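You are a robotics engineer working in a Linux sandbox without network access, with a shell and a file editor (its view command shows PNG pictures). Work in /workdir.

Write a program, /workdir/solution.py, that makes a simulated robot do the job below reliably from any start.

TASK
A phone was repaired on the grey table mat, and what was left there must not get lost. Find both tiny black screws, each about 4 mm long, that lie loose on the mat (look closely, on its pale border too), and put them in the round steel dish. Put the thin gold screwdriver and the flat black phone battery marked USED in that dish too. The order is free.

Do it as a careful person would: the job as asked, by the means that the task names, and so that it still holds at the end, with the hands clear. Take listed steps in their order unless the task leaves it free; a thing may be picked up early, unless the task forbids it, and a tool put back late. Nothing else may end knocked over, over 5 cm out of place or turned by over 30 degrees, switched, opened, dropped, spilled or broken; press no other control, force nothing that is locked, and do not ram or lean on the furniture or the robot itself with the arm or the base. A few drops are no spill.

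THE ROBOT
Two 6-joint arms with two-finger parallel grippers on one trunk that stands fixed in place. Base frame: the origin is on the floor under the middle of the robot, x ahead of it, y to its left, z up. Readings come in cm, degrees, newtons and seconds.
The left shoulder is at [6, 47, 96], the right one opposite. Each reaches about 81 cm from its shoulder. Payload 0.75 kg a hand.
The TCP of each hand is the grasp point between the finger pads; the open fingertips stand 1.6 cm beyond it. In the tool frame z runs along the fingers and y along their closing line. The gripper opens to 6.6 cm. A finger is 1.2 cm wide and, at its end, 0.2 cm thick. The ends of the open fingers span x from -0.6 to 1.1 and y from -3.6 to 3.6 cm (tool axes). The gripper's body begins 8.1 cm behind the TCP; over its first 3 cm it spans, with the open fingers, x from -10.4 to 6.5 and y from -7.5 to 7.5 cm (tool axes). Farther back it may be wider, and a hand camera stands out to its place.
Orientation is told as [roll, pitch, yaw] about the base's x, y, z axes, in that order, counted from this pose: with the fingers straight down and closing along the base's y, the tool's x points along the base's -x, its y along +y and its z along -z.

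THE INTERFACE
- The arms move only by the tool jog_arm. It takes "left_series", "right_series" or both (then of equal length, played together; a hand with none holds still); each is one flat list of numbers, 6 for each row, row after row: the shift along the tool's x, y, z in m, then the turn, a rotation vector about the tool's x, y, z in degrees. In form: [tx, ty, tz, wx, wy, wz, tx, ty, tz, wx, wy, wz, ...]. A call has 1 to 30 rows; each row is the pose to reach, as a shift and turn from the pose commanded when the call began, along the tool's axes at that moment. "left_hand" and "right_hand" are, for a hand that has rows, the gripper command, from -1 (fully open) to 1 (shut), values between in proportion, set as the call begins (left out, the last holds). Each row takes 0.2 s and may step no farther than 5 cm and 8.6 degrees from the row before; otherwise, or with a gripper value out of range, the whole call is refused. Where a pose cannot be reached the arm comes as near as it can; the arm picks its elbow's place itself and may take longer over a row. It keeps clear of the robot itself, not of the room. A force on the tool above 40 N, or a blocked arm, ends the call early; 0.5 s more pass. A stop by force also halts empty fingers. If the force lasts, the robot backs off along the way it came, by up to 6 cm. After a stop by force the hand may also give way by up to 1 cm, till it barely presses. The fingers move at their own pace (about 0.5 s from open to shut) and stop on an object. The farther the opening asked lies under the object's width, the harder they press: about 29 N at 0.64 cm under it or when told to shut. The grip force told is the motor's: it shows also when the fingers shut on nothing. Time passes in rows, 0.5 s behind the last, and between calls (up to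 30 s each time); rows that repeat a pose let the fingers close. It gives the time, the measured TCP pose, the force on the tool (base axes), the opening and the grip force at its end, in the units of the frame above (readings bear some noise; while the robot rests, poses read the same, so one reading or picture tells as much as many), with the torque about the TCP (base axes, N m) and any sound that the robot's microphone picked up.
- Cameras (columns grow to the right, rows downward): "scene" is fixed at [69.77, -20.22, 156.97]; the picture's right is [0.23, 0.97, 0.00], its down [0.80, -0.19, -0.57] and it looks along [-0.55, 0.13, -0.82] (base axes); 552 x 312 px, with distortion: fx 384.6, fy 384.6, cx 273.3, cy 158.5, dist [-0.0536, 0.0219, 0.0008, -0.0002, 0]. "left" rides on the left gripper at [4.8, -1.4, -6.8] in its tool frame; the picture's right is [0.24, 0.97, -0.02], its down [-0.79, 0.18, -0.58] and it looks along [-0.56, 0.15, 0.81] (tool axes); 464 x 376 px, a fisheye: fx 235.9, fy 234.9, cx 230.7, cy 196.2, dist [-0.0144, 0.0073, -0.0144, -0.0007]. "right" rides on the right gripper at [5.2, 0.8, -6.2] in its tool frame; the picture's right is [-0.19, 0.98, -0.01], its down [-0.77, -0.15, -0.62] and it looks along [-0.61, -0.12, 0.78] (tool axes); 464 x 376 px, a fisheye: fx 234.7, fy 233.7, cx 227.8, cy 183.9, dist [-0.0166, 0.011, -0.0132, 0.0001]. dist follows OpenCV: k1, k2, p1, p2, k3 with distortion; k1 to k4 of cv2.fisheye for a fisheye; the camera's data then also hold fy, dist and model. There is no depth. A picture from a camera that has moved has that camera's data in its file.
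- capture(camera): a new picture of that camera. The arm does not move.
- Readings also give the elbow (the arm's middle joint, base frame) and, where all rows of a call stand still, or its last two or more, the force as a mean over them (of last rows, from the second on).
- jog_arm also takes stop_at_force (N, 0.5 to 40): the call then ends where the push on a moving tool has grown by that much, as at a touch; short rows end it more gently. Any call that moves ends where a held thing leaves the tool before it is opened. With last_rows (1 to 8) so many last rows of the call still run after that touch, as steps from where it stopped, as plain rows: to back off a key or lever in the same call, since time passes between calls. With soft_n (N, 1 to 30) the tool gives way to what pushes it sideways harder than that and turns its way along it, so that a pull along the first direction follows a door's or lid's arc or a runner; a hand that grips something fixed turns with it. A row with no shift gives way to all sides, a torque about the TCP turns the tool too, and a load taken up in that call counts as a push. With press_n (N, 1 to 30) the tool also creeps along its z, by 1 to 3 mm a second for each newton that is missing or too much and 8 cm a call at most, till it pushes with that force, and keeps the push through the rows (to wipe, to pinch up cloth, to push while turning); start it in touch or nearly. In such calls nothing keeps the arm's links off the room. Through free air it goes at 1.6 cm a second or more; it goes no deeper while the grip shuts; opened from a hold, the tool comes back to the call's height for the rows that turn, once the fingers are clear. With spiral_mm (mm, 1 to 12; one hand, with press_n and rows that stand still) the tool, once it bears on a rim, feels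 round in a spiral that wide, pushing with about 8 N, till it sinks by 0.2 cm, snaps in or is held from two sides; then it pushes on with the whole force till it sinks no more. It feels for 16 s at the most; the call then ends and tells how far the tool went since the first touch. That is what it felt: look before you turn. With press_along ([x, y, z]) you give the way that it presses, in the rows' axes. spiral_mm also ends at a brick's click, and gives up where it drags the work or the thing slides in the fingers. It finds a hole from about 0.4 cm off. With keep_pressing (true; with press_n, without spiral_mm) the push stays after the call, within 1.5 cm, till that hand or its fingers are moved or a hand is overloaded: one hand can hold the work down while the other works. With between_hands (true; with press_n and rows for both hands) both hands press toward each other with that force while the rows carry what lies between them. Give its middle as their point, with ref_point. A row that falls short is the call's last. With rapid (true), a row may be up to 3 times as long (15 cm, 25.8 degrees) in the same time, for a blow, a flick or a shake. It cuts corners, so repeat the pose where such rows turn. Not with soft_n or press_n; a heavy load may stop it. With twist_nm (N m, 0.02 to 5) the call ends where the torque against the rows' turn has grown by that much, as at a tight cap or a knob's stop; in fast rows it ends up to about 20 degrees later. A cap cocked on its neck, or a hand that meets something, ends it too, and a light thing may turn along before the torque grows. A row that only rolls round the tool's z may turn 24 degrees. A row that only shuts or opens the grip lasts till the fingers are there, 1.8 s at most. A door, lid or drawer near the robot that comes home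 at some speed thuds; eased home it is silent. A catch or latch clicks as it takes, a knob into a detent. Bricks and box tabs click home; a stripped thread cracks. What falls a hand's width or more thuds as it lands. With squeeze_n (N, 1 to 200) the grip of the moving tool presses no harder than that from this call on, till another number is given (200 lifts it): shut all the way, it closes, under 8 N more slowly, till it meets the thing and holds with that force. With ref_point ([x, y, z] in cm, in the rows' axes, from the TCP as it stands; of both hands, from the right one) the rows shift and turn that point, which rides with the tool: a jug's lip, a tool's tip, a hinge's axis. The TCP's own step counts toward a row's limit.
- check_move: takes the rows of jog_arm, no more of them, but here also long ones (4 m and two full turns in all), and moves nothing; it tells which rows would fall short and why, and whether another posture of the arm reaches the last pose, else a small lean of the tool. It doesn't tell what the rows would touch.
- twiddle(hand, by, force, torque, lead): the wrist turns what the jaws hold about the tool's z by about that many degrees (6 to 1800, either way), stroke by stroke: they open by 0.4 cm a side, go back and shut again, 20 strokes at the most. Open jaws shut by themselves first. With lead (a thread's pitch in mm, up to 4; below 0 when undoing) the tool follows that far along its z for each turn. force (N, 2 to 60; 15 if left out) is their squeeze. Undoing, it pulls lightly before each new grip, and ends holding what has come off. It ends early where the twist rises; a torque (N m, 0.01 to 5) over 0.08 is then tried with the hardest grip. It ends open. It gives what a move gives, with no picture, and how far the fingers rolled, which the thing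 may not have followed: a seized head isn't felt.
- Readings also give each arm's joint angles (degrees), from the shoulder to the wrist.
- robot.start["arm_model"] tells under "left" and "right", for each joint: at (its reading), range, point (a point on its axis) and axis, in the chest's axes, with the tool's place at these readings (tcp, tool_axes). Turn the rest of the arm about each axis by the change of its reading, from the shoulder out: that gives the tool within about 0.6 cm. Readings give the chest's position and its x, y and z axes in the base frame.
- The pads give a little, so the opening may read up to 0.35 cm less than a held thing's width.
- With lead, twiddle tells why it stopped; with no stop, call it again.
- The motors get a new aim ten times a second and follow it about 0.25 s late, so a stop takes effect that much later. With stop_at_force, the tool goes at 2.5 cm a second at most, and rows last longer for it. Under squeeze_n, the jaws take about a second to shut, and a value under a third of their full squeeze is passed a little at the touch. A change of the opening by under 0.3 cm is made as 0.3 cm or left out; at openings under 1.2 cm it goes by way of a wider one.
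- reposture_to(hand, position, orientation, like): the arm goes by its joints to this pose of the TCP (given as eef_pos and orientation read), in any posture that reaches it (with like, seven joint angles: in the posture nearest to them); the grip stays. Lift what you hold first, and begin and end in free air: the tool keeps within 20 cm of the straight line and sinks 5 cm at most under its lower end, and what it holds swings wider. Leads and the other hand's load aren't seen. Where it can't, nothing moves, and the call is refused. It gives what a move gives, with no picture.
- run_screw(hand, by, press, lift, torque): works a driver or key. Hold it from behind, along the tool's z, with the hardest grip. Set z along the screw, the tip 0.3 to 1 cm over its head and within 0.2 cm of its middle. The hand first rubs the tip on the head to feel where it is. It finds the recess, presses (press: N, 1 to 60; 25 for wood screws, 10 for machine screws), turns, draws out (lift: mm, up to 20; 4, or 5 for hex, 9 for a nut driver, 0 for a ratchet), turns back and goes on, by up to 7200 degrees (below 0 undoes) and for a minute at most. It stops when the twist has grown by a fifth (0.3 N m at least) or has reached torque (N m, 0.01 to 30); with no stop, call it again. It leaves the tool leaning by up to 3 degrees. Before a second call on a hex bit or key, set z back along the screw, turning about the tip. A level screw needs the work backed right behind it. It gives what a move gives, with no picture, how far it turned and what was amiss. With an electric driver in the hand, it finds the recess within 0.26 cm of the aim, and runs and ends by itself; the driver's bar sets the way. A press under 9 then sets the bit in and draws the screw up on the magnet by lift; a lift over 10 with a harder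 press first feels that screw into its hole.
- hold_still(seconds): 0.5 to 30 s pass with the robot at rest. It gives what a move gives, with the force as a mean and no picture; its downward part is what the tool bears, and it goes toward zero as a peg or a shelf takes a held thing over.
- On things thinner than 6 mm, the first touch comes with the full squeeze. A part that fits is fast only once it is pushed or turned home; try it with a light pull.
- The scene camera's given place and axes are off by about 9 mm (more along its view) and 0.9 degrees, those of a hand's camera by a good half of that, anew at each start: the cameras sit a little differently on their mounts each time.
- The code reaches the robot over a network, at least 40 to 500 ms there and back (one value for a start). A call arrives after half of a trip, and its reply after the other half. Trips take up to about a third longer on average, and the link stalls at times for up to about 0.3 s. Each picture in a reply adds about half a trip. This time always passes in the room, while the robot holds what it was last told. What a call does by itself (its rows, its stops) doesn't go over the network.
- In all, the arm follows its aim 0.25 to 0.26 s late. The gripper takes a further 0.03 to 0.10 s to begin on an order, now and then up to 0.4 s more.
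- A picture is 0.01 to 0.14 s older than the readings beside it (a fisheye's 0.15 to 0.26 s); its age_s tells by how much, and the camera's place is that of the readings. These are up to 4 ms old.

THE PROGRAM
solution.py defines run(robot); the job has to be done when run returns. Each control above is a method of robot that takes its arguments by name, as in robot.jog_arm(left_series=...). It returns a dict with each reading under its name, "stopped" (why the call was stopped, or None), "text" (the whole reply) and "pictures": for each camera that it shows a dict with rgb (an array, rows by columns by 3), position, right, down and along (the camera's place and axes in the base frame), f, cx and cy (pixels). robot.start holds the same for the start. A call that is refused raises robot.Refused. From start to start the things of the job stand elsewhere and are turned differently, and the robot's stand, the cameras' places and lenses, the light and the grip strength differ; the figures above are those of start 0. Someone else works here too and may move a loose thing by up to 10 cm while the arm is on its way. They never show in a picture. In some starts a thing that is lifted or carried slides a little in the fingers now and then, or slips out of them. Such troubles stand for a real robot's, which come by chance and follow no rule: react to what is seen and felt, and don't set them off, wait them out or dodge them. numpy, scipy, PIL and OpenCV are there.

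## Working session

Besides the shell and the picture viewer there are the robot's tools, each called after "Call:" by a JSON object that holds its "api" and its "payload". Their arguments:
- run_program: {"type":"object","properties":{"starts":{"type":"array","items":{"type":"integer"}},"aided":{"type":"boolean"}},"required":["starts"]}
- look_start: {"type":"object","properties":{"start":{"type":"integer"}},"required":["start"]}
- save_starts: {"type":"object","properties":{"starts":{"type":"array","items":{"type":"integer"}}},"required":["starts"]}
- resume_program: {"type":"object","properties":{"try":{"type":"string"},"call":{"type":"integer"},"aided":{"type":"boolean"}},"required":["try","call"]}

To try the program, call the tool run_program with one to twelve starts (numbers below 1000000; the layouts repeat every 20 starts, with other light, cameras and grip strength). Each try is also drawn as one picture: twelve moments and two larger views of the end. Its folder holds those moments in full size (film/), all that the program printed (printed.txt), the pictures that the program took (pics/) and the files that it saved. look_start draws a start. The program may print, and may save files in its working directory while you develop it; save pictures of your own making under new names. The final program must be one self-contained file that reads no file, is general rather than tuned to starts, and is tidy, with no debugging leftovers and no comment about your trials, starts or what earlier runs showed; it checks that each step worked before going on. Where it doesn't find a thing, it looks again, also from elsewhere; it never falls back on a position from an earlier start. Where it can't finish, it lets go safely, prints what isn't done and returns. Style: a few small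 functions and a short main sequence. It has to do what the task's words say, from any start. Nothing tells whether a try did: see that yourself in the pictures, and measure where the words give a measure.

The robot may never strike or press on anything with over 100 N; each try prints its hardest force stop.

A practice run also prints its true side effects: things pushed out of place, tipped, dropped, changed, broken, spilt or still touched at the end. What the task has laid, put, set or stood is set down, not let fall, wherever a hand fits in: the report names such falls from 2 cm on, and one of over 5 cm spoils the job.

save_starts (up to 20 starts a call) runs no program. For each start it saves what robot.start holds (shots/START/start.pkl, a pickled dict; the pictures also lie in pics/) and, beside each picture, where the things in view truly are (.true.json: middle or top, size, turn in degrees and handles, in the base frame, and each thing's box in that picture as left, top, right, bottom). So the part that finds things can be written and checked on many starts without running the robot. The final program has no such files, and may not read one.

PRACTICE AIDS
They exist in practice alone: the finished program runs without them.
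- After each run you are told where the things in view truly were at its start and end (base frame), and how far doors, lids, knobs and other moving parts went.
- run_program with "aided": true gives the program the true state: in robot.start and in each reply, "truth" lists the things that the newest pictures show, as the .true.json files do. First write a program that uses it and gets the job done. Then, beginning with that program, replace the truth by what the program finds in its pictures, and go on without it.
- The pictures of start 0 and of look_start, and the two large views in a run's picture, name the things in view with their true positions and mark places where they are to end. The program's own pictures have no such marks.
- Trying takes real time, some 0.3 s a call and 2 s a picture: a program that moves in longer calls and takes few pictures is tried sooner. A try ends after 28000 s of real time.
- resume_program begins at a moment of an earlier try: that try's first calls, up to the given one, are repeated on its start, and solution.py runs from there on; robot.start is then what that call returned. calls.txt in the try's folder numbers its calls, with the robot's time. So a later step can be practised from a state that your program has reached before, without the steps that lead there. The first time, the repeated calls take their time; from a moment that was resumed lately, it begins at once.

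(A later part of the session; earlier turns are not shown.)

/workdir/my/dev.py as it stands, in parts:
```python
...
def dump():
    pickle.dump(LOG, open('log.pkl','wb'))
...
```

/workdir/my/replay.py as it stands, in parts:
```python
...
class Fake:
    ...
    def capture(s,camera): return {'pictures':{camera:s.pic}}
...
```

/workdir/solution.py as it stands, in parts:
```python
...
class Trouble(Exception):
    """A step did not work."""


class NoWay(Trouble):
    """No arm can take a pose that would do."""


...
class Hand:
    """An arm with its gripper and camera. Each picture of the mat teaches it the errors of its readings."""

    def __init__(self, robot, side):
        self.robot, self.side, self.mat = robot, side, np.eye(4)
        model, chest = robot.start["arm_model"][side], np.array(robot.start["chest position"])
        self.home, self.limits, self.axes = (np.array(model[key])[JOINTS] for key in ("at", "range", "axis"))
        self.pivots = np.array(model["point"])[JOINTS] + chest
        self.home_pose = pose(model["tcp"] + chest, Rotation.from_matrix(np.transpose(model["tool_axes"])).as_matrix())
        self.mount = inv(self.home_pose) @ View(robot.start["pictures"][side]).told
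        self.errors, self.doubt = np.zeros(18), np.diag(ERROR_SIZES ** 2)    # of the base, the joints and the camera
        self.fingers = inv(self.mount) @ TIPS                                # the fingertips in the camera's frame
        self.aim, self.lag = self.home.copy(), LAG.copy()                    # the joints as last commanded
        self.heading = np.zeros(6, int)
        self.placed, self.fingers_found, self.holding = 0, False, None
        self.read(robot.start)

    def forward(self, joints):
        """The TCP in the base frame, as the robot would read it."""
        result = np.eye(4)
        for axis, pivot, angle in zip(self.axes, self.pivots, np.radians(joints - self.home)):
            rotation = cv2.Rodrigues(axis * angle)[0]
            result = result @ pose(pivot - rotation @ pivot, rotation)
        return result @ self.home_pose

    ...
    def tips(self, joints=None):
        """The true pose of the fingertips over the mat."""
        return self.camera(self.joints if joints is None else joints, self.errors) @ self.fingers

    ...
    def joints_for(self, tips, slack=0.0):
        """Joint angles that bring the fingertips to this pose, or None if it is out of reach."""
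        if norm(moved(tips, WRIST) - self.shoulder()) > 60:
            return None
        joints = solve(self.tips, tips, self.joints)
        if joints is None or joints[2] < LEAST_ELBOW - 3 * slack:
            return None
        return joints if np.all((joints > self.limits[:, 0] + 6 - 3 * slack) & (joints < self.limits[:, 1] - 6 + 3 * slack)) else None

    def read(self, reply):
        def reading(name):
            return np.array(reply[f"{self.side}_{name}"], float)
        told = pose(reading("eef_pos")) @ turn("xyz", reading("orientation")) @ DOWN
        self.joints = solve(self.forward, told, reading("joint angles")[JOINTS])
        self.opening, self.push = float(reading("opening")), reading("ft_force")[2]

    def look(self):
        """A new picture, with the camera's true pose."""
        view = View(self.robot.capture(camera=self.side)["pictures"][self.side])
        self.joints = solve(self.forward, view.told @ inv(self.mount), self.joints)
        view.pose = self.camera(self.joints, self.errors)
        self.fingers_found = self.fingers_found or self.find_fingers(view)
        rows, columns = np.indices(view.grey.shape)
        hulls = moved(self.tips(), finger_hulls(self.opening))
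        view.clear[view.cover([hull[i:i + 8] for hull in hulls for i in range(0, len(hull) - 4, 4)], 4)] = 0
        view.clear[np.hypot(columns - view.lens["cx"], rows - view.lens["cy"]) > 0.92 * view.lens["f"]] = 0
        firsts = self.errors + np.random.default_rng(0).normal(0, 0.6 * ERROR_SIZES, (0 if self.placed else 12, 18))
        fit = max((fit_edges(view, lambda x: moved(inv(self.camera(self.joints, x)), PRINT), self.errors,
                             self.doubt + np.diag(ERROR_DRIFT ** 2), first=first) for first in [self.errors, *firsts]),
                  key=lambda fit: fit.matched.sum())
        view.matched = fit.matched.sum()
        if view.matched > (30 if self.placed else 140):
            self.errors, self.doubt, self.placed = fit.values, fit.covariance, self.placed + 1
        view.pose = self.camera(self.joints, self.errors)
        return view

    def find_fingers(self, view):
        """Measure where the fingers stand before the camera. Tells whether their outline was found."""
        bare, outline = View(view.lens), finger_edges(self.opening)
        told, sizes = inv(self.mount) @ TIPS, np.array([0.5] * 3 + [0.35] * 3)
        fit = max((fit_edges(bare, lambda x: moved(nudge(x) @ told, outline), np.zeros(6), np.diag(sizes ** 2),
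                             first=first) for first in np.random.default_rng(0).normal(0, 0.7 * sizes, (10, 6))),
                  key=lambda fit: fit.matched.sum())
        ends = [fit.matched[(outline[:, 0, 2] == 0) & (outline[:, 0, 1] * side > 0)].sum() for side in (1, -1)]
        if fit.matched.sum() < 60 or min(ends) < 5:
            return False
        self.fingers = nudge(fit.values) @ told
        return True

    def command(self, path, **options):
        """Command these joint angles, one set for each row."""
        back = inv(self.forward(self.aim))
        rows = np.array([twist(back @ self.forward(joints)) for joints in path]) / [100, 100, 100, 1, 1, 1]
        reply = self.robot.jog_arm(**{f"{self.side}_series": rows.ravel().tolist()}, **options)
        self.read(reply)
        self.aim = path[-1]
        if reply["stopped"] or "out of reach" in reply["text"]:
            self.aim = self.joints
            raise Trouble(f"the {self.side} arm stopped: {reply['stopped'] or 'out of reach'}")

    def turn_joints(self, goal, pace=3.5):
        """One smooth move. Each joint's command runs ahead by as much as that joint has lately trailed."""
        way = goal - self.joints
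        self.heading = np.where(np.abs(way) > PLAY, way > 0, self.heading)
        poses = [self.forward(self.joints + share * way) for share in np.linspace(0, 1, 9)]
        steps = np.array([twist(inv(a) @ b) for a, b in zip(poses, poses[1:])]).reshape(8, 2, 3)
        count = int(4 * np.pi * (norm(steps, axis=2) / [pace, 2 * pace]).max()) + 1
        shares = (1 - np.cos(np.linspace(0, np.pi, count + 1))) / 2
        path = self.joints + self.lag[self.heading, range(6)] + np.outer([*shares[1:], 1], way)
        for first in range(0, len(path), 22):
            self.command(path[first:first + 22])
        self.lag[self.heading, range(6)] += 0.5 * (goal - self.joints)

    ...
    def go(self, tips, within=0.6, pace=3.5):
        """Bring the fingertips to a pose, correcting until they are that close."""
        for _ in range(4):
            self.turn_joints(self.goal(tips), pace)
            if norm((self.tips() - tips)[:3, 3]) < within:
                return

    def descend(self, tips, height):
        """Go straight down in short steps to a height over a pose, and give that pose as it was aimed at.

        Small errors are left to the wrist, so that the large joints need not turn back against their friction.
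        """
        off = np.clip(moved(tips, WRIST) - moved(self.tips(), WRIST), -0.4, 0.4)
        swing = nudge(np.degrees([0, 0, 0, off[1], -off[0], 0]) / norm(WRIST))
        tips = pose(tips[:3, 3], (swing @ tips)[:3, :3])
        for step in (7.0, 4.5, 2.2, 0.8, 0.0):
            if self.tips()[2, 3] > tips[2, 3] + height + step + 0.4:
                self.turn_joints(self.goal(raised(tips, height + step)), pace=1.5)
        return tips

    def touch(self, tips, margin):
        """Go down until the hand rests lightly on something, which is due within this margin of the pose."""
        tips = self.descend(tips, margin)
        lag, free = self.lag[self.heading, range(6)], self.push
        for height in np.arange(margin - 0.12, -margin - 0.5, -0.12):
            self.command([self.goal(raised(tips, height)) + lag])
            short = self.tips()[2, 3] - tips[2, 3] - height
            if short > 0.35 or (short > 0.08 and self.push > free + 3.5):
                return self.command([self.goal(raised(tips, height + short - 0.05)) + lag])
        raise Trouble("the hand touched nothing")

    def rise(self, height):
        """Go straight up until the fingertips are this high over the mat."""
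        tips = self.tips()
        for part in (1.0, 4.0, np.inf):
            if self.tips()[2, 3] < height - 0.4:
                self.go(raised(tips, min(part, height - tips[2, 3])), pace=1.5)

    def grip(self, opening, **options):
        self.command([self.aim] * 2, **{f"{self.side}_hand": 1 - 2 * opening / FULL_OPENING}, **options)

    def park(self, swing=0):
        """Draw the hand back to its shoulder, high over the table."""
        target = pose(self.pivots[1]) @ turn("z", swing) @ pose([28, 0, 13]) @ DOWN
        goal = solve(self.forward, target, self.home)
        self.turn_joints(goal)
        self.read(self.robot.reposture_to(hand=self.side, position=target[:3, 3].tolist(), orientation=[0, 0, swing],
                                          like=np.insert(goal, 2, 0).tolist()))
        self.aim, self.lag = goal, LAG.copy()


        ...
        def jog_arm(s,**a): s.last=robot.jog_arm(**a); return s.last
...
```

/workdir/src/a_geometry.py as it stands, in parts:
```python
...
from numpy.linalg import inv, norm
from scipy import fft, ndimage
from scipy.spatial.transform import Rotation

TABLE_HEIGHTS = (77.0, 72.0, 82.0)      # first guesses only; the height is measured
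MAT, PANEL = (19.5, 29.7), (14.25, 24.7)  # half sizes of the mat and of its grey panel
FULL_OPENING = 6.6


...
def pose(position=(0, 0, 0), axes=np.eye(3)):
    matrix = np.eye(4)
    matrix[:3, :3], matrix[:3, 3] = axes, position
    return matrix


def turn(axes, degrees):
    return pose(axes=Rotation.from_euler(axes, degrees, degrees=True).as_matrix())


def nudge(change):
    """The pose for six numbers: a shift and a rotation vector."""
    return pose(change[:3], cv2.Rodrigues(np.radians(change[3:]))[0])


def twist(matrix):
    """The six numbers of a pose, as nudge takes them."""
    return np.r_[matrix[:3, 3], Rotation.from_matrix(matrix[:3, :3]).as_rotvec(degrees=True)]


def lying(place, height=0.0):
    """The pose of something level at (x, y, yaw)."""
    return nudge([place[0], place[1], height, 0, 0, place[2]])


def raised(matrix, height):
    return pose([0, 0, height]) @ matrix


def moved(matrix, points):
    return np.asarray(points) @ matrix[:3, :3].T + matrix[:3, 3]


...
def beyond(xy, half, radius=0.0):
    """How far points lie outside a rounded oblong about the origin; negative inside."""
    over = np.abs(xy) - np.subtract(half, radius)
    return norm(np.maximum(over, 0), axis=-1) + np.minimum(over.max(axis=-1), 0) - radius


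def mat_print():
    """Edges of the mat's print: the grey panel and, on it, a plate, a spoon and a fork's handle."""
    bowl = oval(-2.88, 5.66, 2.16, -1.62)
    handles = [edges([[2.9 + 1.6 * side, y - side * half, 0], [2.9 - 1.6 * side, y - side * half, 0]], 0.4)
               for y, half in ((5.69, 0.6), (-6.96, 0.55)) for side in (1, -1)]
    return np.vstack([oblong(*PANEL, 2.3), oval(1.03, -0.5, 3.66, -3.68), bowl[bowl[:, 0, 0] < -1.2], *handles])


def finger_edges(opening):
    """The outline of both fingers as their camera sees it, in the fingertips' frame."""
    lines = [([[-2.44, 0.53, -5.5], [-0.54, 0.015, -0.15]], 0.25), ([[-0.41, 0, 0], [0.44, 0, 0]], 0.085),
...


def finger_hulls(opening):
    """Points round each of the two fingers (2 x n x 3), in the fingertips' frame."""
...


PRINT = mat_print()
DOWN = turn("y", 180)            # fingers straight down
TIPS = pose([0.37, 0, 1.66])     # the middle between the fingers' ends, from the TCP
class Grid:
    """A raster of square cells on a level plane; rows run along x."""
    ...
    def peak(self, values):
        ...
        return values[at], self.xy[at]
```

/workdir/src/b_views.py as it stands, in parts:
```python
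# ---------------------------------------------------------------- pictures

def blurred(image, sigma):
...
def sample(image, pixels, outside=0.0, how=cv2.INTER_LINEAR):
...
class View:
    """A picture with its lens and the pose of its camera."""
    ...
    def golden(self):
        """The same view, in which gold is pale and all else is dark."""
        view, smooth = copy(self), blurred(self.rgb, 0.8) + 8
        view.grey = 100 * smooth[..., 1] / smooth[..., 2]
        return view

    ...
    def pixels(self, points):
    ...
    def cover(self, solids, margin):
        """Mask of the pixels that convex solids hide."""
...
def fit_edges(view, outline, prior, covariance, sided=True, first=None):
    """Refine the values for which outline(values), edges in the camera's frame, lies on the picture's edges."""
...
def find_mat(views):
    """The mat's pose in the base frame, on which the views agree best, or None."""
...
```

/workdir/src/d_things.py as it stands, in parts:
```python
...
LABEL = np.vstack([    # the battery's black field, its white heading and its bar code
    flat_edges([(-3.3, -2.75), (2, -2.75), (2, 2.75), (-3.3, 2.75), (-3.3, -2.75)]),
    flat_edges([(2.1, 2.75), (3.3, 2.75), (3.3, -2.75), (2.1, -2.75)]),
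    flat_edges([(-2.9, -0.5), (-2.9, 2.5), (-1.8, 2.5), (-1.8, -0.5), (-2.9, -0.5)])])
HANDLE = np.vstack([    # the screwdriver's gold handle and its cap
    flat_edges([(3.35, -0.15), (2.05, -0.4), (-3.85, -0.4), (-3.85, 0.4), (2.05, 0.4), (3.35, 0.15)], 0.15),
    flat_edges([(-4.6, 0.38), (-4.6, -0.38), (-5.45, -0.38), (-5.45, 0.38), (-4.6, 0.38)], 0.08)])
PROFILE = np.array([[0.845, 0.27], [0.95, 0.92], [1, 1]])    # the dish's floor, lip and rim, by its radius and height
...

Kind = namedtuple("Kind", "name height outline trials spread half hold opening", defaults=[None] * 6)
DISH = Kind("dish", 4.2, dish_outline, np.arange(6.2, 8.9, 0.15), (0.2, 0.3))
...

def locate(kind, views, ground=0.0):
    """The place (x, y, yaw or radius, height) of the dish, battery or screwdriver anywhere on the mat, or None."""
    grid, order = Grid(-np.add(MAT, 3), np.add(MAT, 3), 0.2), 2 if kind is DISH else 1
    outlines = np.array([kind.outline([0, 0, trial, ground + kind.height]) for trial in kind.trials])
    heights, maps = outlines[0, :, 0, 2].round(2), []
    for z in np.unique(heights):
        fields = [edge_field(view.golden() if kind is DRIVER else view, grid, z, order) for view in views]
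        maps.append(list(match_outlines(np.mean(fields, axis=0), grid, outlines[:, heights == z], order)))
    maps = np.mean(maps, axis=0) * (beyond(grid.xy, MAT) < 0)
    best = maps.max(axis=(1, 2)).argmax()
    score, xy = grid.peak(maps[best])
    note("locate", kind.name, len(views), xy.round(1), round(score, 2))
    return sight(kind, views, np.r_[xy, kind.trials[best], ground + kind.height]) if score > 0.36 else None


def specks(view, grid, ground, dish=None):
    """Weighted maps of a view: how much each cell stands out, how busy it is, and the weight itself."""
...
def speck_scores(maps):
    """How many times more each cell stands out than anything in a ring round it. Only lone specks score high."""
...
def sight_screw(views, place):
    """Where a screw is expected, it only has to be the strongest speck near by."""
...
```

View /workdir/my/a.png

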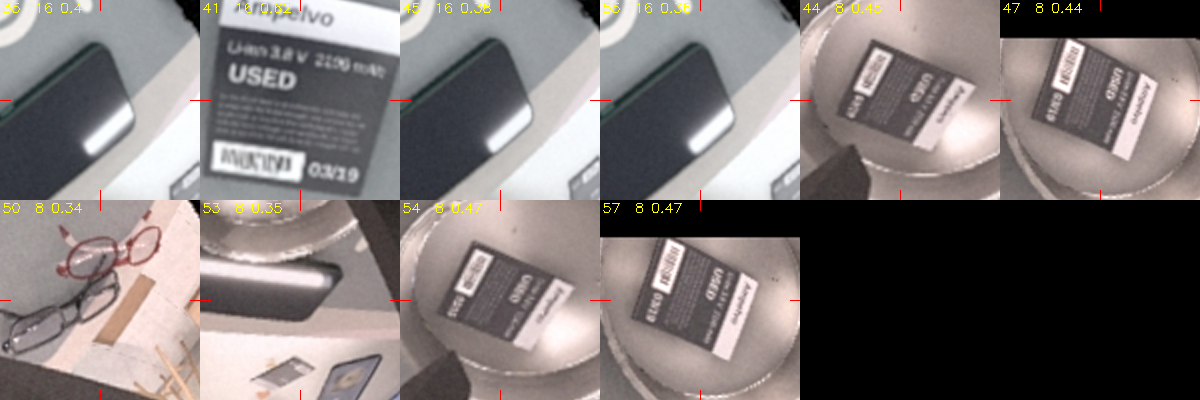

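```bash
cd /workdir && cp -r src my/src_ctx2 && cat > src/c_hand.py <<'E'
# ---------------------------------------------------------------- arms

JOINTS = [0, 1, 3, 4, 5, 6]    # of the seven readings: swivel, shoulder, elbow, forearm, wrist, roll
LAG = np.array([[-0.16, -1.5, -0.45, -0.15, -0.2, -0.2],    # by how much a joint trails its command, turning back
                [0.16, 0.4, 0.45, 0.15, 0.2, 0.2]])         # and turning forward
PLAY = np.array([0.1, 0.5, 0.6, 0.25, 0.25, 0.5])           # a joint is not turned back for less than this
LEAST_ELBOW, STRETCHED_ELBOW = 22.0, 58.0
WRIST = np.array([0, 0, -21.6])                             # in the fingertips' frame
ERROR_SIZES = np.array([1.2] * 3 + [2.5] * 3 + [0.5, 0.8, 0.8, 1.5, 1.5, 2.0] + [0.4] * 3 + [0.5] * 3)
ERROR_DRIFT = np.array([0.0] * 12 + [0.03] * 3 + [0.06] * 3)
SHUT = 0.06                                                 # a smaller opening holds nothing
NOTHING = np.zeros((0, 3))


class Trouble(Exception):
    """A step did not work."""


class NoWay(Trouble):
    """No arm can take a pose that would do."""


class NotFound(Trouble):
    """A thing was looked for everywhere in vain."""


def solve(forward, target, joints, low=-np.inf, high=np.inf):
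    """The joint angles near the given ones for which forward comes closest to the target pose."""
    for _ in range(30):
        back = inv(forward(joints))
        effect = np.array([twist(back @ forward(joints + step)) / 0.01 for step in 0.01 * np.eye(6)]).T
        step = lsq_linear(effect, twist(back @ target), (low - joints, high - joints), method="bvls").x
        joints = (joints + step * 15 / max(np.abs(step[:5]).max(), 15) + 180) % 360 - 180
        if np.abs(step).max() < 0.01:
            break
    return joints


class Hand:
    """An arm with its gripper and camera. Each picture of the mat teaches it the errors of its readings."""

    def __init__(self, robot, side):
        self.robot, self.side, self.mat = robot, side, np.eye(4)
        model, chest = robot.start["arm_model"][side], np.array(robot.start["chest position"])
        self.home, limits, self.axes = (np.array(model[key])[JOINTS] for key in ("at", "range", "axis"))
        self.low, self.high = limits[:, 0] + 2, limits[:, 1] - 2
        self.low[2] = LEAST_ELBOW
        self.pivots = np.array(model["point"])[JOINTS] + chest
        self.home_pose = pose(model["tcp"] + chest, Rotation.from_matrix(np.transpose(model["tool_axes"])).as_matrix())
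        self.mount = inv(self.home_pose) @ View(robot.start["pictures"][side]).told
        self.errors, self.doubt = np.zeros(18), np.diag(ERROR_SIZES ** 2)    # of the base, the joints and the camera
        self.fingers = inv(self.mount) @ TIPS                                # the fingertips in the camera's frame
        self.aim, self.lag = self.home.copy(), LAG.copy()                    # the joints as last commanded
        self.heading = np.zeros(6, int)                                      # 1 where a joint last turned forward
        self.load = NOTHING                                                  # points of a held thing, from the tips
        self.mat_sightings, self.fingers_found = 0, False
        self.read(robot.start)

    def forward(self, joints):
        """The TCP in the base frame, as the robot would read it."""
        result = np.eye(4)
        for axis, pivot, angle in zip(self.axes, self.pivots, np.radians(joints - self.home)):
            rotation = cv2.Rodrigues(axis * angle)[0]
            result = result @ pose(pivot - rotation @ pivot, rotation)
        return result @ self.home_pose

    def camera(self, joints, errors):
        return nudge(errors[:6]) @ inv(self.mat) @ self.forward(joints + errors[6:12]) @ self.mount @ nudge(errors[12:])

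    def tips(self, joints=None):
        """The true pose of the fingertips over the mat."""
        return self.camera(self.joints if joints is None else joints, self.errors) @ self.fingers

    def shoulder(self):
        return moved(nudge(self.errors[:6]) @ inv(self.mat), self.pivots[1])

    def goal(self, tips):
        """The joint angles that bring the fingertips closest to this pose."""
        joints = solve(self.tips, tips, self.joints, np.r_[self.low[:5], -np.inf], np.r_[self.high[:5], np.inf])
        return np.clip(joints, self.low, self.high)

    def reaches(self, tips):
        joints = self.goal(tips)
        spare = np.minimum(joints - self.low, self.high - joints).min()
        return spare > 6 and np.allclose(self.tips(joints), tips, atol=0.02)

    def read(self, reply):
        def reading(name):
            return np.array(reply[f"{self.side}_{name}"], float)
        told = pose(reading("eef_pos")) @ turn("xyz", reading("orientation")) @ DOWN
        self.joints = solve(self.forward, told, reading("joint angles")[JOINTS])
        self.opening, self.push = float(reading("opening")), reading("ft_force")[2]

    def look(self):
        """A new picture, with the camera's true pose."""
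        view = View(self.robot.capture(camera=self.side)["pictures"][self.side])
        self.joints = solve(self.forward, view.told @ inv(self.mount), self.joints)
        view.pose = self.camera(self.joints, self.errors)
        self.fingers_found = self.fingers_found or self.find_fingers(view)
        solids = [hull[i:i + 8] for hull in finger_hulls(self.opening) for i in range(0, len(hull) - 4, 4)]
        view.clear[view.cover([moved(self.tips(), solid) for solid in [*solids, self.load] if len(solid)], 4)] = 0
        rows, columns = np.indices(view.grey.shape)
        view.clear[np.hypot(columns - view.lens["cx"], rows - view.lens["cy"]) > 0.92 * view.lens["f"]] = 0
        guesses = np.random.default_rng(0).normal(0, 0.6 * ERROR_SIZES, (0 if self.mat_sightings else 12, 18))
        fit = max((fit_edges(view, lambda x: moved(inv(self.camera(self.joints, x)), PRINT), self.errors,
                             self.doubt + np.diag(ERROR_DRIFT ** 2), first=first) for first in [self.errors, *guesses]),
                  key=lambda fit: fit.matched.sum())
        view.matched = fit.matched.sum()  # dev
        if fit.matched.sum() > (30 if self.mat_sightings else 140):
            self.errors, self.doubt, self.mat_sightings = fit.values, fit.covariance, self.mat_sightings + 1
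        view.pose = self.camera(self.joints, self.errors)
        return view

    def find_fingers(self, view):
        """Measure where the fingers stand before the camera. Tells whether their outline was found."""
        outline, told, sizes = finger_edges(self.opening), inv(self.mount) @ TIPS, np.array([0.5] * 3 + [0.35] * 3)
        fit = max((fit_edges(view, lambda x: moved(nudge(x) @ told, outline), np.zeros(6), np.diag(sizes ** 2),
                             first=first) for first in np.random.default_rng(0).normal(0, 0.7 * sizes, (10, 6))),
                  key=lambda fit: fit.matched.sum())
        ends = [fit.matched[(outline[:, 0, 2] == 0) & (outline[:, 0, 1] * side > 0)].sum() for side in (1, -1)]
        if fit.matched.sum() < 60 or min(ends) < 5:
            return False
        self.fingers = nudge(fit.values) @ told
        return True

    def command(self, path, **options):
        """Command these joint angles, one set for each row."""
        back = inv(self.forward(self.aim))
        rows = np.array([twist(back @ self.forward(joints)) for joints in path]) / [100, 100, 100, 1, 1, 1]
        try:
            reply = self.robot.jog_arm(**{f"{self.side}_series": rows.ravel().tolist()}, **options)
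        except self.robot.Refused as refusal:
            raise Trouble(f"the {self.side} arm refused: {refusal}") from refusal
        self.read(reply)
        self.aim = path[-1]
        stop = reply["stopped"] or ("out of reach" if "out of reach" in reply["text"] else None)
        if stop:
            self.settle(self.joints + LAG[0])
        if len(self.load) and self.opening < SHUT:
            self.load, stop = NOTHING, "its load slipped out"
        if stop:
            raise Trouble(f"the {self.side} hand stopped: {stop}")

    def settle(self, joints):
        """Rows count from the last command, which a stop changes. This gives a known command afresh."""
        target, self.aim = self.forward(joints), self.joints
        angles = Rotation.from_matrix((target @ inv(DOWN))[:3, :3]).as_euler("xyz", degrees=True)
        with suppress(self.robot.Refused):
            reply = self.robot.reposture_to(hand=self.side, position=target[:3, 3].tolist(),
                                            orientation=angles.tolist(), like=np.insert(joints, 2, 0).tolist())
            self.read(reply)
            self.aim = self.joints if reply["stopped"] else joints

    def glide(self, goal, pace):
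        """One smooth move. Each joint's command runs ahead by as much as that joint has lately trailed."""
        way = goal - self.joints
        self.heading = np.where(np.abs(way) > PLAY, way > 0, self.heading)
        if goal[2] - way[2] / 2 < STRETCHED_ELBOW:
            self.heading[1:3] = self.heading[1 + np.abs(way[1:3]).argmax()]
        lag = self.lag[self.heading, range(6)]
        poses = [self.forward(joints) for joints in np.linspace(self.joints, goal, 9)]
        steps = np.array([twist(inv(a) @ b) for a, b in zip(poses, poses[1:])]).reshape(8, 2, 3)
        count = int(4 * np.pi * (norm(steps, axis=2) / [pace, 2 * pace]).max()) + 1
        shares = (1 - np.cos(np.linspace(0, np.pi, count + 1))) / 2
        path = [(self.aim + self.joints + lag) / 2, *(self.joints + lag + np.outer([*shares, 1], way))]
        for first in range(0, len(path), 24):
            self.command(path[first:first + 24])
        self.lag[self.heading, range(6)] += 0.5 * (goal - self.joints)
        self.lag = np.clip(self.lag, LAG - 2, LAG + 2)

    def turn_joints(self, goal, pace=3.5):
        """Go to these joint angles.

        In a stretched arm, the friction of shoulder and elbow turning against each other reads as a hard push.
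        So there they take turns in small steps, first the one that lifts the hand.
        """
        start, way = self.joints, goal - self.joints
        elbows = [elbow for elbow in np.arange(STRETCHED_ELBOW, LEAST_ELBOW, -4.5)
                  if min(start[2], goal[2]) + 1.5 < elbow < max(start[2], goal[2]) - 1.5]
        for share in [*sorted((elbow - start[2]) / way[2] for elbow in elbows), 1]:
            stage = start + share * way
            up, down = sorted((stage - self.joints)[1:3])
            if stage[2] + self.joints[2] < 2 * STRETCHED_ELBOW and up < -0.5 and down > 0.5:
                lifted = np.minimum(stage, self.joints)
                self.glide(np.r_[stage[0], lifted[1:3], stage[3], stage[4] + down, stage[5]], pace)
            self.glide(stage, pace)

    def go(self, tips, within=0.6, pace=3.5):
        """Bring the fingertips to a pose, correcting until they are that close."""
        for _ in range(4):
            self.turn_joints(self.goal(tips), pace)
            if norm((self.tips() - tips)[:3, 3]) < within:
                return

    def rise(self, height):
        """Go straight up until the fingertips are this high over the mat."""
        tips = self.tips()
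        for level in (min(tips[2, 3] + 1.5, height), height):
            if self.tips()[2, 3] < height - 0.4:
                self.go(above(tips, level), pace=1.5)
        if self.tips()[2, 3] < height - 1.0:
            raise Trouble(f"the {self.side} hand does not rise")

    def cross(self, tips, clearance=CLEAR, within=0.6):
        """Go over to above a pose, with no part of the hand or its load dipping under the clearance."""
        shape = np.vstack([hand_points(self.opening), self.load])
        ends = [self.goal(above(end, clearance)) for end in (self.tips(), tips)]
        lowest = min(moved(self.tips(joints), shape)[:, 2].min() for joints in np.linspace(*ends, 9))
        height = clearance + max(clearance - lowest, 0)
        self.rise(height)
        self.go(above(tips, height), within, pace=2.0 if len(self.load) else 3.5)

    def descend(self, tips, height):
        """Go straight down in short steps to a height over a pose, and give that pose as it was aimed at.

        Small errors are left to the wrist, so that the large joints need not turn back against their friction.
        """
        off = np.clip(moved(tips, WRIST) - moved(self.tips(), WRIST), -0.4, 0.4)
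        swing = nudge(np.degrees([0, 0, 0, off[1], -off[0], 0]) / norm(WRIST))
        tips = pose(tips[:3, 3], (swing @ tips)[:3, :3])
        for level in tips[2, 3] + height + np.array([7.0, 4.2, 2.2, 0.8, 0.0]):
            if self.tips()[2, 3] > level + 0.4:
                self.turn_joints(self.goal(above(tips, level)), pace=1.5)
            if self.tips()[2, 3] > level + 0.9 and self.push > 16:
                raise Trouble(f"the {self.side} hand met something on its way down")
        return tips

    def touch(self, tips, margin):
        """Go down until the hand rests lightly on something, which is due within this margin of the pose."""
        tips = self.descend(tips, margin)
        lag, free = self.lag[self.heading, range(6)], self.push
        for height in np.arange(margin - 0.12, -margin - 0.5, -0.12):
            self.command([self.goal(raised(tips, height)) + lag])
            short = self.tips()[2, 3] - tips[2, 3] - height
            if short > 0.35 or (short > 0.08 and self.push > free + 3.5):
                return self.command([self.goal(raised(tips, height + short - 0.05)) + lag])
        raise Trouble(f"the {self.side} hand touched nothing")

    def grip(self, opening, squeeze=200):
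        self.command([self.aim] * 2, **{f"{self.side}_hand": 1 - 2 * opening / FULL_OPENING}, squeeze_n=squeeze)

    def release(self, opening):
        self.load = NOTHING
        self.grip(opening)

    def park(self, swing=0):
        """Draw the hand back to its shoulder, high over the table."""
        goal = solve(self.forward, pose(self.pivots[1]) @ turn("z", swing) @ pose([28, 0, 13]) @ DOWN, self.home)
        self.turn_joints(goal)
        self.settle(goal)
        self.lag = LAG.copy()


E
python3 - <<'E'
import re
p='/workdir/src/a_geometry.py'; s=open(p).read()
s=s.replace("from scipy import fft, ndimage\n","from scipy import fft, ndimage\nfrom scipy.optimize import lsq_linear\n")
s=s.replace("FULL_OPENING = 6.6\n","HIGH, LOW, CLEAR = 17.0, 7.0, 6.3         # the fingertips' heights for an overview, a close look and crossing the mat\nFULL_OPENING = 6.6\n")
s=s.replace("TABLE_HEIGHTS = (77.0, 72.0, 82.0)      #","TABLE_HEIGHTS = (77.0, 72.0, 82.0)        #")
s=s.replace("def moved(matrix, points):","def above(matrix, height):\n    \"\"\"The pose, raised if it is lower than this height.\"\"\"\n    return raised(matrix, max(height - matrix[2, 3], 0))\n\n\ndef moved(matrix, points):")
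s=s.replace("PRINT = mat_print()",'''def hand_points(opening):
    """Points round the fingers, the gripper's body and its camera, in the fingertips' frame."""
    return np.vstack([*finger_hulls(opening), *product((-3.5, 3), (-7.5, -4, 0, 4, 7.5), [-9.7]),
                      *product((-11.5, -7), (-2.5, 2.5), [-9.7]), *product((3.5, 6.8), (-3.5, 0, 3.5), [-7.0])])


PRINT = mat_print()''')
open(p,'w').write(s)
p='/workdir/src/b_views.py'; s=open(p).read()
s=s.replace("view.grey = 100 * smooth[..., 1] / smooth[..., 2]","view.grey = blurred(np.minimum(100 * smooth[..., 1] / smooth[..., 2], 145), 0.6)")
open(p,'w').write(s)
p='/workdir/src/d_things.py'; s=open(p).read()
a=s.index('Kind = namedtuple'); b=s.index('def locate')
s=s[:a]+'''def dish_floor(dish):
    return 0.33 * dish[3]


def in_dish(dish, place):
    return norm(place[:2] - dish[:2]) < PROFILE[0, 0] * dish[2]


# To find a thing: its outline at a place (x, y, yaw or radius, height), the yaws or radii to try, and the share of
# the outline that proves it. To take it: its half size, the spots along it to hold, and the fingers' opening.
Kind = namedtuple("Kind", "name height outline trials proof half holds opening", defaults=[None] * 6)
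DISH = Kind("dish", 4.2, dish_outline, list(np.arange(6.2, 8.9, 0.15)), 0.38)
BATTERY = Kind("battery", 0.35, lambda place: moved(lying(place, place[3]), LABEL), range(0, 360, 4), 0.48,
               half=(3.3, 2.75), holds=(0.0, -1.3, 1.3), opening=FULL_OPENING)
DRIVER = Kind("screwdriver", 0.45, lambda place: moved(lying(place, place[3]), HANDLE), range(0, 360, 3), 0.33,
              half=(5.45, 0.4), holds=(-1.0, -2.2, 0.2), opening=2.0)
SCREW = Kind("screw", 0.1, half=(0.15, 0.15), holds=(0.0,), opening=1.6)
FINE = Grid(-np.add(MAT, 1), np.add(MAT, 1), 0.07)


def sight(kind, views, place):
    """The exact place of a thing, if the views show it at about this place; else None."""
    if kind is SCREW:
        return sight_screw(views, place)
    doubt = np.diag([0.3, 0.3, kind.trials[1] - kind.trials[0], min(0.15 * place[3], 0.3)]) ** 2
    seen = shown = False
    for view in views:
        view = view.golden() if kind is DRIVER else view
        place, doubt, matched = fit_edges(view, lambda x: moved(inv(view.pose), kind.outline(x)), place,
                                          doubt + np.diag([0.1, 0.1, 0, 0]) ** 2, sided=kind is not DISH)
        seen, shown = seen | matched, shown | (sample(view.clear, view.pixels(kind.outline(place)))[:, 0] > 0)
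    note("sight", kind.name, len(views), place.round(2), seen.mean().round(2), shown.mean().round(2))  # dev
    return place if seen.mean() > kind.proof * max(shown.mean(), 0.4) else None


'''+s[b:]
s=re.sub(r'(    note\(.*\))\n',r'\1  # dev\n',s)
open(p,'w').write(s)
E
cat > src/e_plan.py <<'E'
# ---------------------------------------------------------------- choosing poses

LEANS = range(0, 41, 4)
PLINTH_FRONT, PLINTH_TOP = 19.0, 87.0    # the robot's own base plate with a margin, in the base frame


def direction(vector):
    return np.degrees(np.arctan2(vector[1], vector[0]))


def bearing(hand, xy):
    return direction(xy[:2] - hand.shoulder()[:2])


def pointing(hand, point, yaw, lean):
    """The fingertips at a point, with the wrist leant toward the shoulder to reach farther."""
    outward = bearing(hand, point)
    return lying([*point[:2], outward], point[2]) @ nudge([0, 0, 0, 0, -lean, 0]) @ lying([0, 0, yaw - outward]) @ DOWN


def cheapest(options, purpose):
    """Of (cost, hand, pose of the fingertips), the hand and pose of the cheapest that can be reached.

    A stretched arm and a rolled wrist add to the cost.
    """
    def total(option):
        cost, hand, tips = option
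        arm = moved(tips, WRIST) - hand.shoulder()
        return cost + max(norm(arm) - 54, 0) ** 2 / 2 + abs((direction(tips[:, 0]) - direction(arm)) % 360 - 180) / 20

    within = [option for option in options if norm(moved(option[2], WRIST) - option[1].shoulder()) < 60.5]
    for _, hand, tips in sorted(within, key=total):
        points = moved(hand.mat @ tips, hand_points(FULL_OPENING))
        clear = np.all((points[:, 0] > PLINTH_FRONT) | (points[:, 2] > PLINTH_TOP))
        if clear and hand.reaches(above(tips, CLEAR)) and hand.reaches(tips):
            return hand, tips
    raise NoWay(f"there is no way to {purpose}")


def dish_gap(dish, points, inside):
    """The least room between the dish's wall and points that come straight down inside or outside it."""
    (radii, heights), off = (PROFILE * dish[2:]).T, norm(points[:, :2] - dish[:2], axis=1)
    sideways = np.interp(points[:, 2], heights[:2], radii[:2]) - off if inside else off - dish[2]
    return np.maximum(sideways, points[:, 2] - dish[3]).min()


def viewpoints(hands, point, distance, twisted):
    """Ways to look at a point from a distance, with the wrist rolled by about the given angle."""
    for (rank, hand), lean, extra in product(enumerate(hands), LEANS, (0, -30, 30, -60, 60)):
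        tips = pointing(hand, point, bearing(hand, point) + twisted + extra, lean) @ pose([0, 0, -distance])
        yield lean / 3 + abs(extra) / 4 + 8 * rank, hand, above(tips, LOW)


def grasps(hands, kind, place, dish):
    """Ways to take a thing, clear of the dish, if possible upright and with a hand that also reaches the dish."""
    shape, yaws = hand_points(kind.opening), range(0, 360, 15 if kind is SCREW else 180)
    tilts = (0, -6, 6, -12, 12) if kind is DRIVER else (0,)
    for hold, yaw, tilt, pitch in product(kind.holds, yaws, tilts, (0, -5, 5, -10, 10, -16, 16, -24, 24)):
        tips = lying(place) @ lying([hold, 0, yaw]) @ nudge([0, 0, 0, tilt, pitch, 0]) @ pose([0, 0, -0.4]) @ DOWN
        tips = raised(tips, -moved(tips, shape)[:, 2].min())
        room = dish_gap(dish, moved(tips, shape), inside=False)
        cost = 2 * abs(pitch) + 2 * abs(tilt) + 10 * abs(hold - kind.holds[0]) - 15 * min(room, 1.0)
        for hand in hands * int(room > 0.05):
            yield cost + max(norm(dish[:2] - hand.shoulder()[:2]) - 57, 0) ** 2 / 4, hand, tips


def placings(hand, kind, grasp, dish, floor, screws):
    """Ways to set a held thing down in the dish, clear of the wall and of the screws, which go toward the side."""
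    shape = np.vstack([hand.load, hand_points(kind.opening)])
    screws = np.array([[*xy, floor] for xy in [*screws, dish[:2] + 99]])
    offsets, step = ((2.6, 3.2, 3.6, 4.0, 4.4), 20) if kind is SCREW else ((0.1, 0.5, 1.0, 1.6), 45)
    for lean, yaw in product(LEANS[:10], bearing(hand, dish) + np.arange(-150, 151, 30)):
        middle = pointing(hand, np.r_[dish[:2], floor], yaw, lean)
        middle[:3, 3] += np.r_[dish[:2] - (middle @ grasp)[:2, 3], floor - moved(middle, shape)[:, 2].min()]
        fall = (middle @ grasp)[2, 3] - floor
        for off, angle in product(offsets, np.radians(range(0, 360, step))):
            tips = pose([off * np.cos(angle), off * np.sin(angle), 0]) @ middle
            points = moved(tips, shape)
            wall = dish_gap(dish, points, inside=True)
            if wall > 0 and fall < 1.7:
                apart = min(norm(points[:, None] - screws, axis=2).min(),
                            beyond(moved(inv(tips @ grasp), screws)[:, :2], kind.half).min())
                aside = 2 * min(apart, 8) - 4 * off if kind is SCREW else off
                yield lean + 5 * fall + aside - 20 * min(wall, 0.9) - 10 * min(apart, 1.0), hand, tips


def nudges(hands, dish, away):
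    """Ways to put the fingertips into the dish, just short of its wall on one side."""
    point = np.r_[dish[:2] + (PROFILE[1, 0] * dish[2] - 2.4) * away, dish_floor(dish) + 1.2]
    for hand, lean, flip in product(hands, LEANS[:6], (0, 180)):
        yield lean, hand, pointing(hand, point, direction(away) + flip, lean)


E
cat > src/f_job.py <<'E'
# ---------------------------------------------------------------- looking round

class Bench:
    """Both hands, of which one at a time works over the mat, and what is known of the things on it."""

    def __init__(self, robot):
        self.robot, self.hands = robot, [Hand(robot, side) for side in ("right", "left")]
        self.dish, self.last_seen = None, {}
        self.screws, self.pile = [], 0.0          # in the dish: the screws, from its middle, and the height of the rest
        self.tried = np.zeros(FINE.shape, int)    # how often each spot of the mat was taken for a screw
        self.sweeps = self.dish_shifts = 0
        self.grasp = self.taken_at = None         # the held thing from the fingertips, and where these took it

    @property
    def hand(self):
        return self.hands[0]

    def use(self, hand):
        """Make this hand the one at work. It learns its errors from high up before it comes near anything."""
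        if hand is not self.hand:
            self.withdraw()
            self.hands.reverse()
        spots = sorted(product((-9, 0, 9), (-16, -6, 6, 16), [0]), key=lambda spot: norm(spot - hand.shoulder()))
        for spot, twisted in zip(np.array(spots), (-50, 20, -20, 50) * 3):
            if hand.mat_sightings >= 4 and hand.fingers_found:
                return
            with suppress(NoWay):
                hand.go(cheapest(viewpoints([hand], spot, HIGH, twisted), "see the mat")[1], within=2)
                hand.look()
        raise Trouble(f"the {hand.side} camera does not find the mat and the fingers")

    def withdraw(self):
        self.hand.rise(LOW)
        self.hand.park()

    def look_at(self, xy, distance, twisted):
        """A picture of a spot. A hand that holds something takes it itself, and stays low."""
        hands, distance = (self.hands[:1], LOW) if len(self.hand.load) else (self.hands, distance)
        hand, tips = cheapest(viewpoints(hands, np.r_[xy[:2], 0], distance, twisted), "see that spot")
        self.use(hand)
        hand.cross(tips, within=1.0)
        return hand.look()

    def look_twice(self, xy, distance):
        return [self.look_at(xy, distance, twisted) for twisted in (-50, 20)]


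def survey(bench):
    """Find the mat and the dish, and note where the battery and the screwdriver seem to be."""
    for swing in (None, 0, 35, -35):
        for hand in bench.hands * (swing is not None):
            hand.park(swing)
        mat = find_mat([View(bench.robot.capture(camera=name)["pictures"][name]) for name in ("scene", "left", "right")])
        if mat is not None:
            break
    else:
        raise NotFound("the mat was not found")
    for hand in bench.hands:
        hand.mat = mat
    for view, kind in product([hand.look() for hand in bench.hands], (DISH, BATTERY, DRIVER)):
        place = locate(kind, [view])
        if place is not None:
            bench.last_seen[kind.name] = place[:2]
    for hand in bench.hands:
        hand.park()
    bench.dish = find(bench, DISH)


def spot_in(views, kind, dish):
    """Where the views show the dish, battery or screwdriver, on the mat or in the dish; else None."""
    place = locate(kind, views)
    if kind is DISH or (place is not None and not in_dish(dish, place)):
        return place
    place = locate(kind, views, dish_floor(dish) + 0.1)
    return place if place is not None and in_dish(dish, place) else None


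def find(bench, kind):
    """Look for the dish, battery or screwdriver where it was last seen, then from all over the mat."""
    last = bench.last_seen.get(kind.name, np.zeros(2))
    for station in [None, *sorted(product((-10, 6), (-20, -7, 7, 20)), key=lambda spot: norm(spot - last))]:
        with suppress(NoWay):
            hint = last if station is None else spot_in([bench.look_at(station, HIGH, -20)], kind, bench.dish)
            place = None if hint is None else spot_in(bench.look_twice(hint, 13), kind, bench.dish)
            if place is not None:
                bench.last_seen[kind.name] = place[:2]
                return place
    raise NotFound(f"the {kind.name} was not found")


def find_screw(bench):
    """Sweep the mat from close by, outward from the other parts, until a lone speck shows from several sides."""
    origin = bench.last_seen.get("screw", bench.last_seen.get("battery", bench.dish[:2]))
    stations = [origin, *np.array(list(product(np.arange(-15.5, 19, 5.5), np.arange(-25, 26, 8.3))))]
    evidence, untried = np.zeros((3, *FINE.shape)), (beyond(FINE.xy, MAT, 1.5) < -0.4) & (bench.tried < 3)
    twisted, bench.sweeps = (-40, -15, 30)[bench.sweeps % 3], bench.sweeps + 1
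    while stations:
        with suppress(NoWay):
            evidence += specks(bench.look_at(stations.pop(0), LOW, twisted), FINE, 0, bench.dish)
            score, xy = FINE.peak(speck_scores(evidence) * untried)
            note("sweep", len(stations), round(score, 2), xy.round(1))  # dev
            if score > 1.1:
                near = norm(FINE.xy - xy, axis=2) < 0.5
                untried[near], bench.tried[near] = False, bench.tried[near] + 1
                place = sight(SCREW, bench.look_twice(xy, LOW), np.r_[xy, 0, SCREW.height])
                if place is not None:
                    bench.last_seen["screw"] = place[:2]
                    return place
        stations.sort(key=lambda spot: norm(spot - origin) + norm(spot - bench.hand.tips()[:2, 3]) / 2)
    return find_screw_in_dish(bench)


def find_screw_in_dish(bench):
    """A screw that is nowhere on the mat may have slipped into the dish."""
    dish, floor = bench.dish, dish_floor(bench.dish)
    scores = speck_scores(sum(specks(view, FINE, floor) for view in bench.look_twice(dish, LOW)))
    for known in [np.zeros(2), *bench.screws]:    # the very middle of the dish glints like a screw
        scores[norm(FINE.xy - dish[:2] - known, axis=2) < 0.6] = 0
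    score, xy = FINE.peak(scores * (norm(FINE.xy - dish[:2], axis=2) < PROFILE[0, 0] * dish[2]))
    note("sweep dish", round(score, 2), xy.round(1))  # dev
    if score < 1.1:
        raise NotFound("a screw was not found")
    return np.r_[xy, 0, floor + SCREW.height]


def dish_stays(bench, views):
    """Whether the dish still stands where it stood. If not, it is found anew."""
    seen = sight(DISH, views, bench.dish)
    if seen is not None and norm(seen[:2] - bench.dish[:2]) < 0.6:
        return True
    before, bench.dish = bench.dish, find(bench, DISH)
    note("DISH", before.round(2), bench.dish.round(2))  # dev
    return norm(before[:2] - bench.dish[:2]) < 0.4


# ---------------------------------------------------------------- the job

def make_room(bench, place):
    """Draw the dish about 2 cm away from a thing that lies too close to it for the fingers."""
    away = (bench.dish[:2] - place[:2]) / norm(bench.dish[:2] - place[:2])
    hand, tips = cheapest(nudges(bench.hands, bench.dish, away), "shift the dish")
    bench.use(hand)
    hand.cross(tips)
    hand.grip(2.0)
    hand.descend(tips, 0)
    bench.dish_shifts += 1
    for stroke in (3.0, 2.0):
        hand.glide(hand.goal(pose([*(stroke * away), 0]) @ tips), pace=0.5)
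    bench.dish = find(bench, DISH)
    note("DISH shifted", bench.dish.round(2))  # dev


def choose_grasp(bench, kind, place):
    while True:
        try:
            return cheapest(grasps(bench.hands, kind, place, bench.dish), f"take the {kind.name}")
        except NoWay:
            if bench.dish_shifts == 2 or norm(place[:2] - bench.dish[:2]) > bench.dish[2] + 7:
                raise
        make_room(bench, place)


def pick(bench, kind, place):
    """Come down on a thing, watching it on the way, shut the fingers on it and lift it a little."""
    hand, tips = choose_grasp(bench, kind, place)
    grasp, views = inv(tips) @ lying(place), []
    bench.use(hand)
    hand.cross(above(tips, LOW))
    hand.grip(max(kind.opening, 3.3))
    for height in (5.0, 2.5):
        hand.descend(lying(place) @ inv(grasp), height)
        views.append(hand.look())
        seen = sight(kind, views if kind is SCREW else views[-1:], place)
        place = place if seen is None else seen
    if seen is None:
        raise Trouble(f"the {kind.name} is no longer where it was seen")
    hand.grip(kind.opening)
    hand.touch(lying(place) @ inv(grasp), 0.45)
    note("AIM", kind.name, twist(inv(lying(place) @ inv(grasp)) @ hand.tips()).round(2))  # dev
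    if kind is SCREW:    # gently, yet not before the fingers are nearly shut, since they rub on the mat
        hand.grip(0.3)
        hand.grip(0, squeeze=6)
    else:
        hand.grip(0)
    if not max(2 * kind.half[1] - 0.4, SHUT) < hand.opening < 2 * kind.half[1] + 0.4:
        raise Trouble(f"the fingers did not get the {kind.name}")
    corners = list(product(np.linspace(-1, 1, 5), (-1, 1), [0]))
    bench.grasp, bench.taken_at, hand.load = grasp, hand.tips(), moved(grasp, np.multiply(corners, [*kind.half, 0]))
    hand.rise(1.0)
    note("HELD", kind.name, hand.opening)  # dev


def put(bench, kind):
    """Set the held thing down in the dish, and give the place where it is then seen."""
    hand, dish = bench.hand, bench.dish
    floor, screws = dish_floor(dish) + bench.pile * (kind is not SCREW), [dish[:2] + xy for xy in bench.screws]
    tips = cheapest(placings(hand, kind, bench.grasp, dish, floor, screws), f"set the {kind.name} down")[1]
    hand.cross(tips, dish[3] + 1.2)
    if not dish_stays(bench, [hand.look()]):
        raise Trouble("the dish has been moved")
    if bench.dish is not dish:
        hand.cross(tips, dish[3] + 1.2)
    hand.touch(tips, 0.6)
    note("DOWN", kind.name, twist(inv(tips) @ hand.tips()).round(2), hand.opening)  # dev
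    thing, views = hand.tips() @ bench.grasp, []
    bench.last_seen[kind.name] = bench.taken_at[:2, 3] if kind is SCREW else thing[:2, 3]
    hand.release(kind.opening)
    for height in (5.0, 7.5):
        hand.rise(height)
        views.append(hand.look())
    place = sight(kind, views, np.r_[thing[:2, 3], direction(thing[:, 0]), floor + kind.height])
    note("PLACED", kind.name, thing[:3, 3].round(2), None if place is None else place.round(2))  # dev
    if place is None or not in_dish(dish, place) or not dish_stays(bench, views):
        raise Trouble(f"the {kind.name} is not seen where it was set down")
    return place


def let_go(bench, kind):
    """Lay a held thing back where it was taken."""
    if len(bench.hand.load):
        with suppress(Trouble):
            bench.hand.cross(bench.taken_at, bench.dish[3] + 1.2)
            bench.hand.touch(bench.taken_at, 0.6)
        bench.hand.release(kind.opening)


def stow(bench, kind):
    """Get one thing into the dish, trying again after each mishap. Tells whether it was seen there."""
    for _ in range(5):
        try:
            if not len(bench.hand.load):
                place = find_screw(bench) if kind is SCREW else find(bench, kind)
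                if not in_dish(bench.dish, place):
                    pick(bench, kind, place)
            if len(bench.hand.load):
                place = put(bench, kind)
        except (NotFound, NoWay) as trouble:
            print(trouble)
            break
        except Trouble as trouble:
            print(trouble)
            if not len(bench.hand.load):
                bench.hand.release(kind.opening)
        else:
            bench.screws += [place[:2] - bench.dish[:2]] * (kind is SCREW)
            bench.pile = max(bench.pile, BATTERY.height * (kind is BATTERY))
            return True
    let_go(bench, kind)
    return False


def run(robot):
    bench, undone = Bench(robot), [SCREW, SCREW, BATTERY, DRIVER]
    try:
        survey(bench)
        for _ in range(3):
            for kind in list(undone):
                if stow(bench, kind):
                    undone.remove(kind)
        finale(bench)  # dev
    except Trouble as trouble:
        print(trouble)
    with suppress(Trouble):
        bench.withdraw()
    print("Not done: " + ", ".join(kind.name for kind in undone) if undone else "All four things are in the dish.")
E
cat > my/debug.py <<'E'


# ======== dev only
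import pickle, traceback, builtins
LOG, LINES = [], []
CLOCK = [0, 0, 0, 0]
def note(*a):
    LINES.append(' '.join(str(x) for x in a)); LOG.append(dict(what='note', a=[str(x) if isinstance(x, Exception) else x for x in a]))
def print(*a):
    builtins.print(str(a[0])[:900 if 'Trace' in str(a[0]) or 'File' in str(a[0]) else 100]); note('SAY', *a)
def finale(bench):
    for twisted in (-60, 30):
        bench.look_at(bench.dish, LOW + 1, twisted); LOG[-1]['tag'] = 'end'
    note('END', bench.dish.round(2), [(bench.dish[:2] + s).round(2) for s in bench.screws])
_look, _command, _run = Hand.look, Hand.command, run
def look(self):
    before = self.tips(); v = _look(self); n = sum(l['what'] == 'view' for l in LOG)
    LINES.append(f'  view{n} call{CLOCK[0]} {self.side} m{v.matched} corr {(self.tips() - before)[:3, 3].round(2)} ff {self.fingers_found}')
    LOG.append(dict(what='view', lens=v.lens, pose=v.pose, clear=np.packbits(v.clear > 0), tips=self.tips(), opening=self.opening, side=self.side, tag='', call=CLOCK[0], truth=CLOCK[1]))
    return v
def command(self, path, **o):
    try: _command(self, path, **o)
    finally:
        t = self.tips()
        LINES.append(f'    call{CLOCK[0]} t{CLOCK[3]:.0f} {self.side[0]} n{len(path)} {t[:3, 3].round(2)} tilt {np.degrees(np.arccos(min(1, -t[2, 2]))):.0f} lag {(self.aim - self.joints).round(2)} el {self.joints[2]:.0f} fz {self.push} F {norm(CLOCK[2][self.side + "_ft_force"]):.0f} op {self.opening} {"G" if o else ""}')
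Hand.look, Hand.command = look, command
class Spy:
    def __init__(s, r): s.r = r
    def __getattr__(s, k):
        f = getattr(s.r, k)
        if k in ('start', 'Refused'): return f
        def call(**a):
            CLOCK[0] += 1
            try: out = f(**a)
            except s.r.Refused as e: LINES.append(f'REFUSED {k} {e}'); raise
            CLOCK[1] = out.get('truth')
            if 'left_ft_force' in out: CLOCK[2] = out; CLOCK[3] = out['time_s']
            if out.get('stopped'): LINES.append(f'STOP {k} ' + out['stopped'][:110])
            LINES.extend('SOUND ' + l for l in out['text'].split('\n') if 'sound' in l.lower() or 'heard' in l.lower())
            return out
        return call
def run(robot):
    np.set_printoptions(suppress=True, linewidth=200)
    try: _run(Spy(robot))
    except Exception: print(traceback.format_exc()[-900:])
    finally:
        open('trace.txt', 'w').write('\n'.join(LINES) + '\n'); pickle.dump(LOG, open('log.pkl', 'wb'))
E
cat > build.sh <<'E'
#!/bin/bash
cd /workdir
if [ "$1" = final ]; then cat src/*.py | grep -v '  # dev$' > solution.py
else cat src/*.py my/debug.py $1 > solution.py; fi
python3 -m pyflakes solution.py 2>/dev/null; python3 -c "import ast;ast.parse(open('/workdir/solution.py').read())"; wc -l solution.py
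cat src/*.py | grep -v '  # dev$' | awk 'length>120{print "LONG: " $0}'
E
./build.sh; tail -c 30 src/b_views.py | od -c | tail -3
```

```text
1060 solution.py
LONG:         mat = find_mat([View(bench.robot.capture(camera=name)["pictures"][name]) for name in ("scene", "left", "right")])
0000000       r   e   t   u   r   n       m   a   t  \n                
0000020   r   e   t   u   r   n       N   o   n   e  \n  \n  \n
0000036
```

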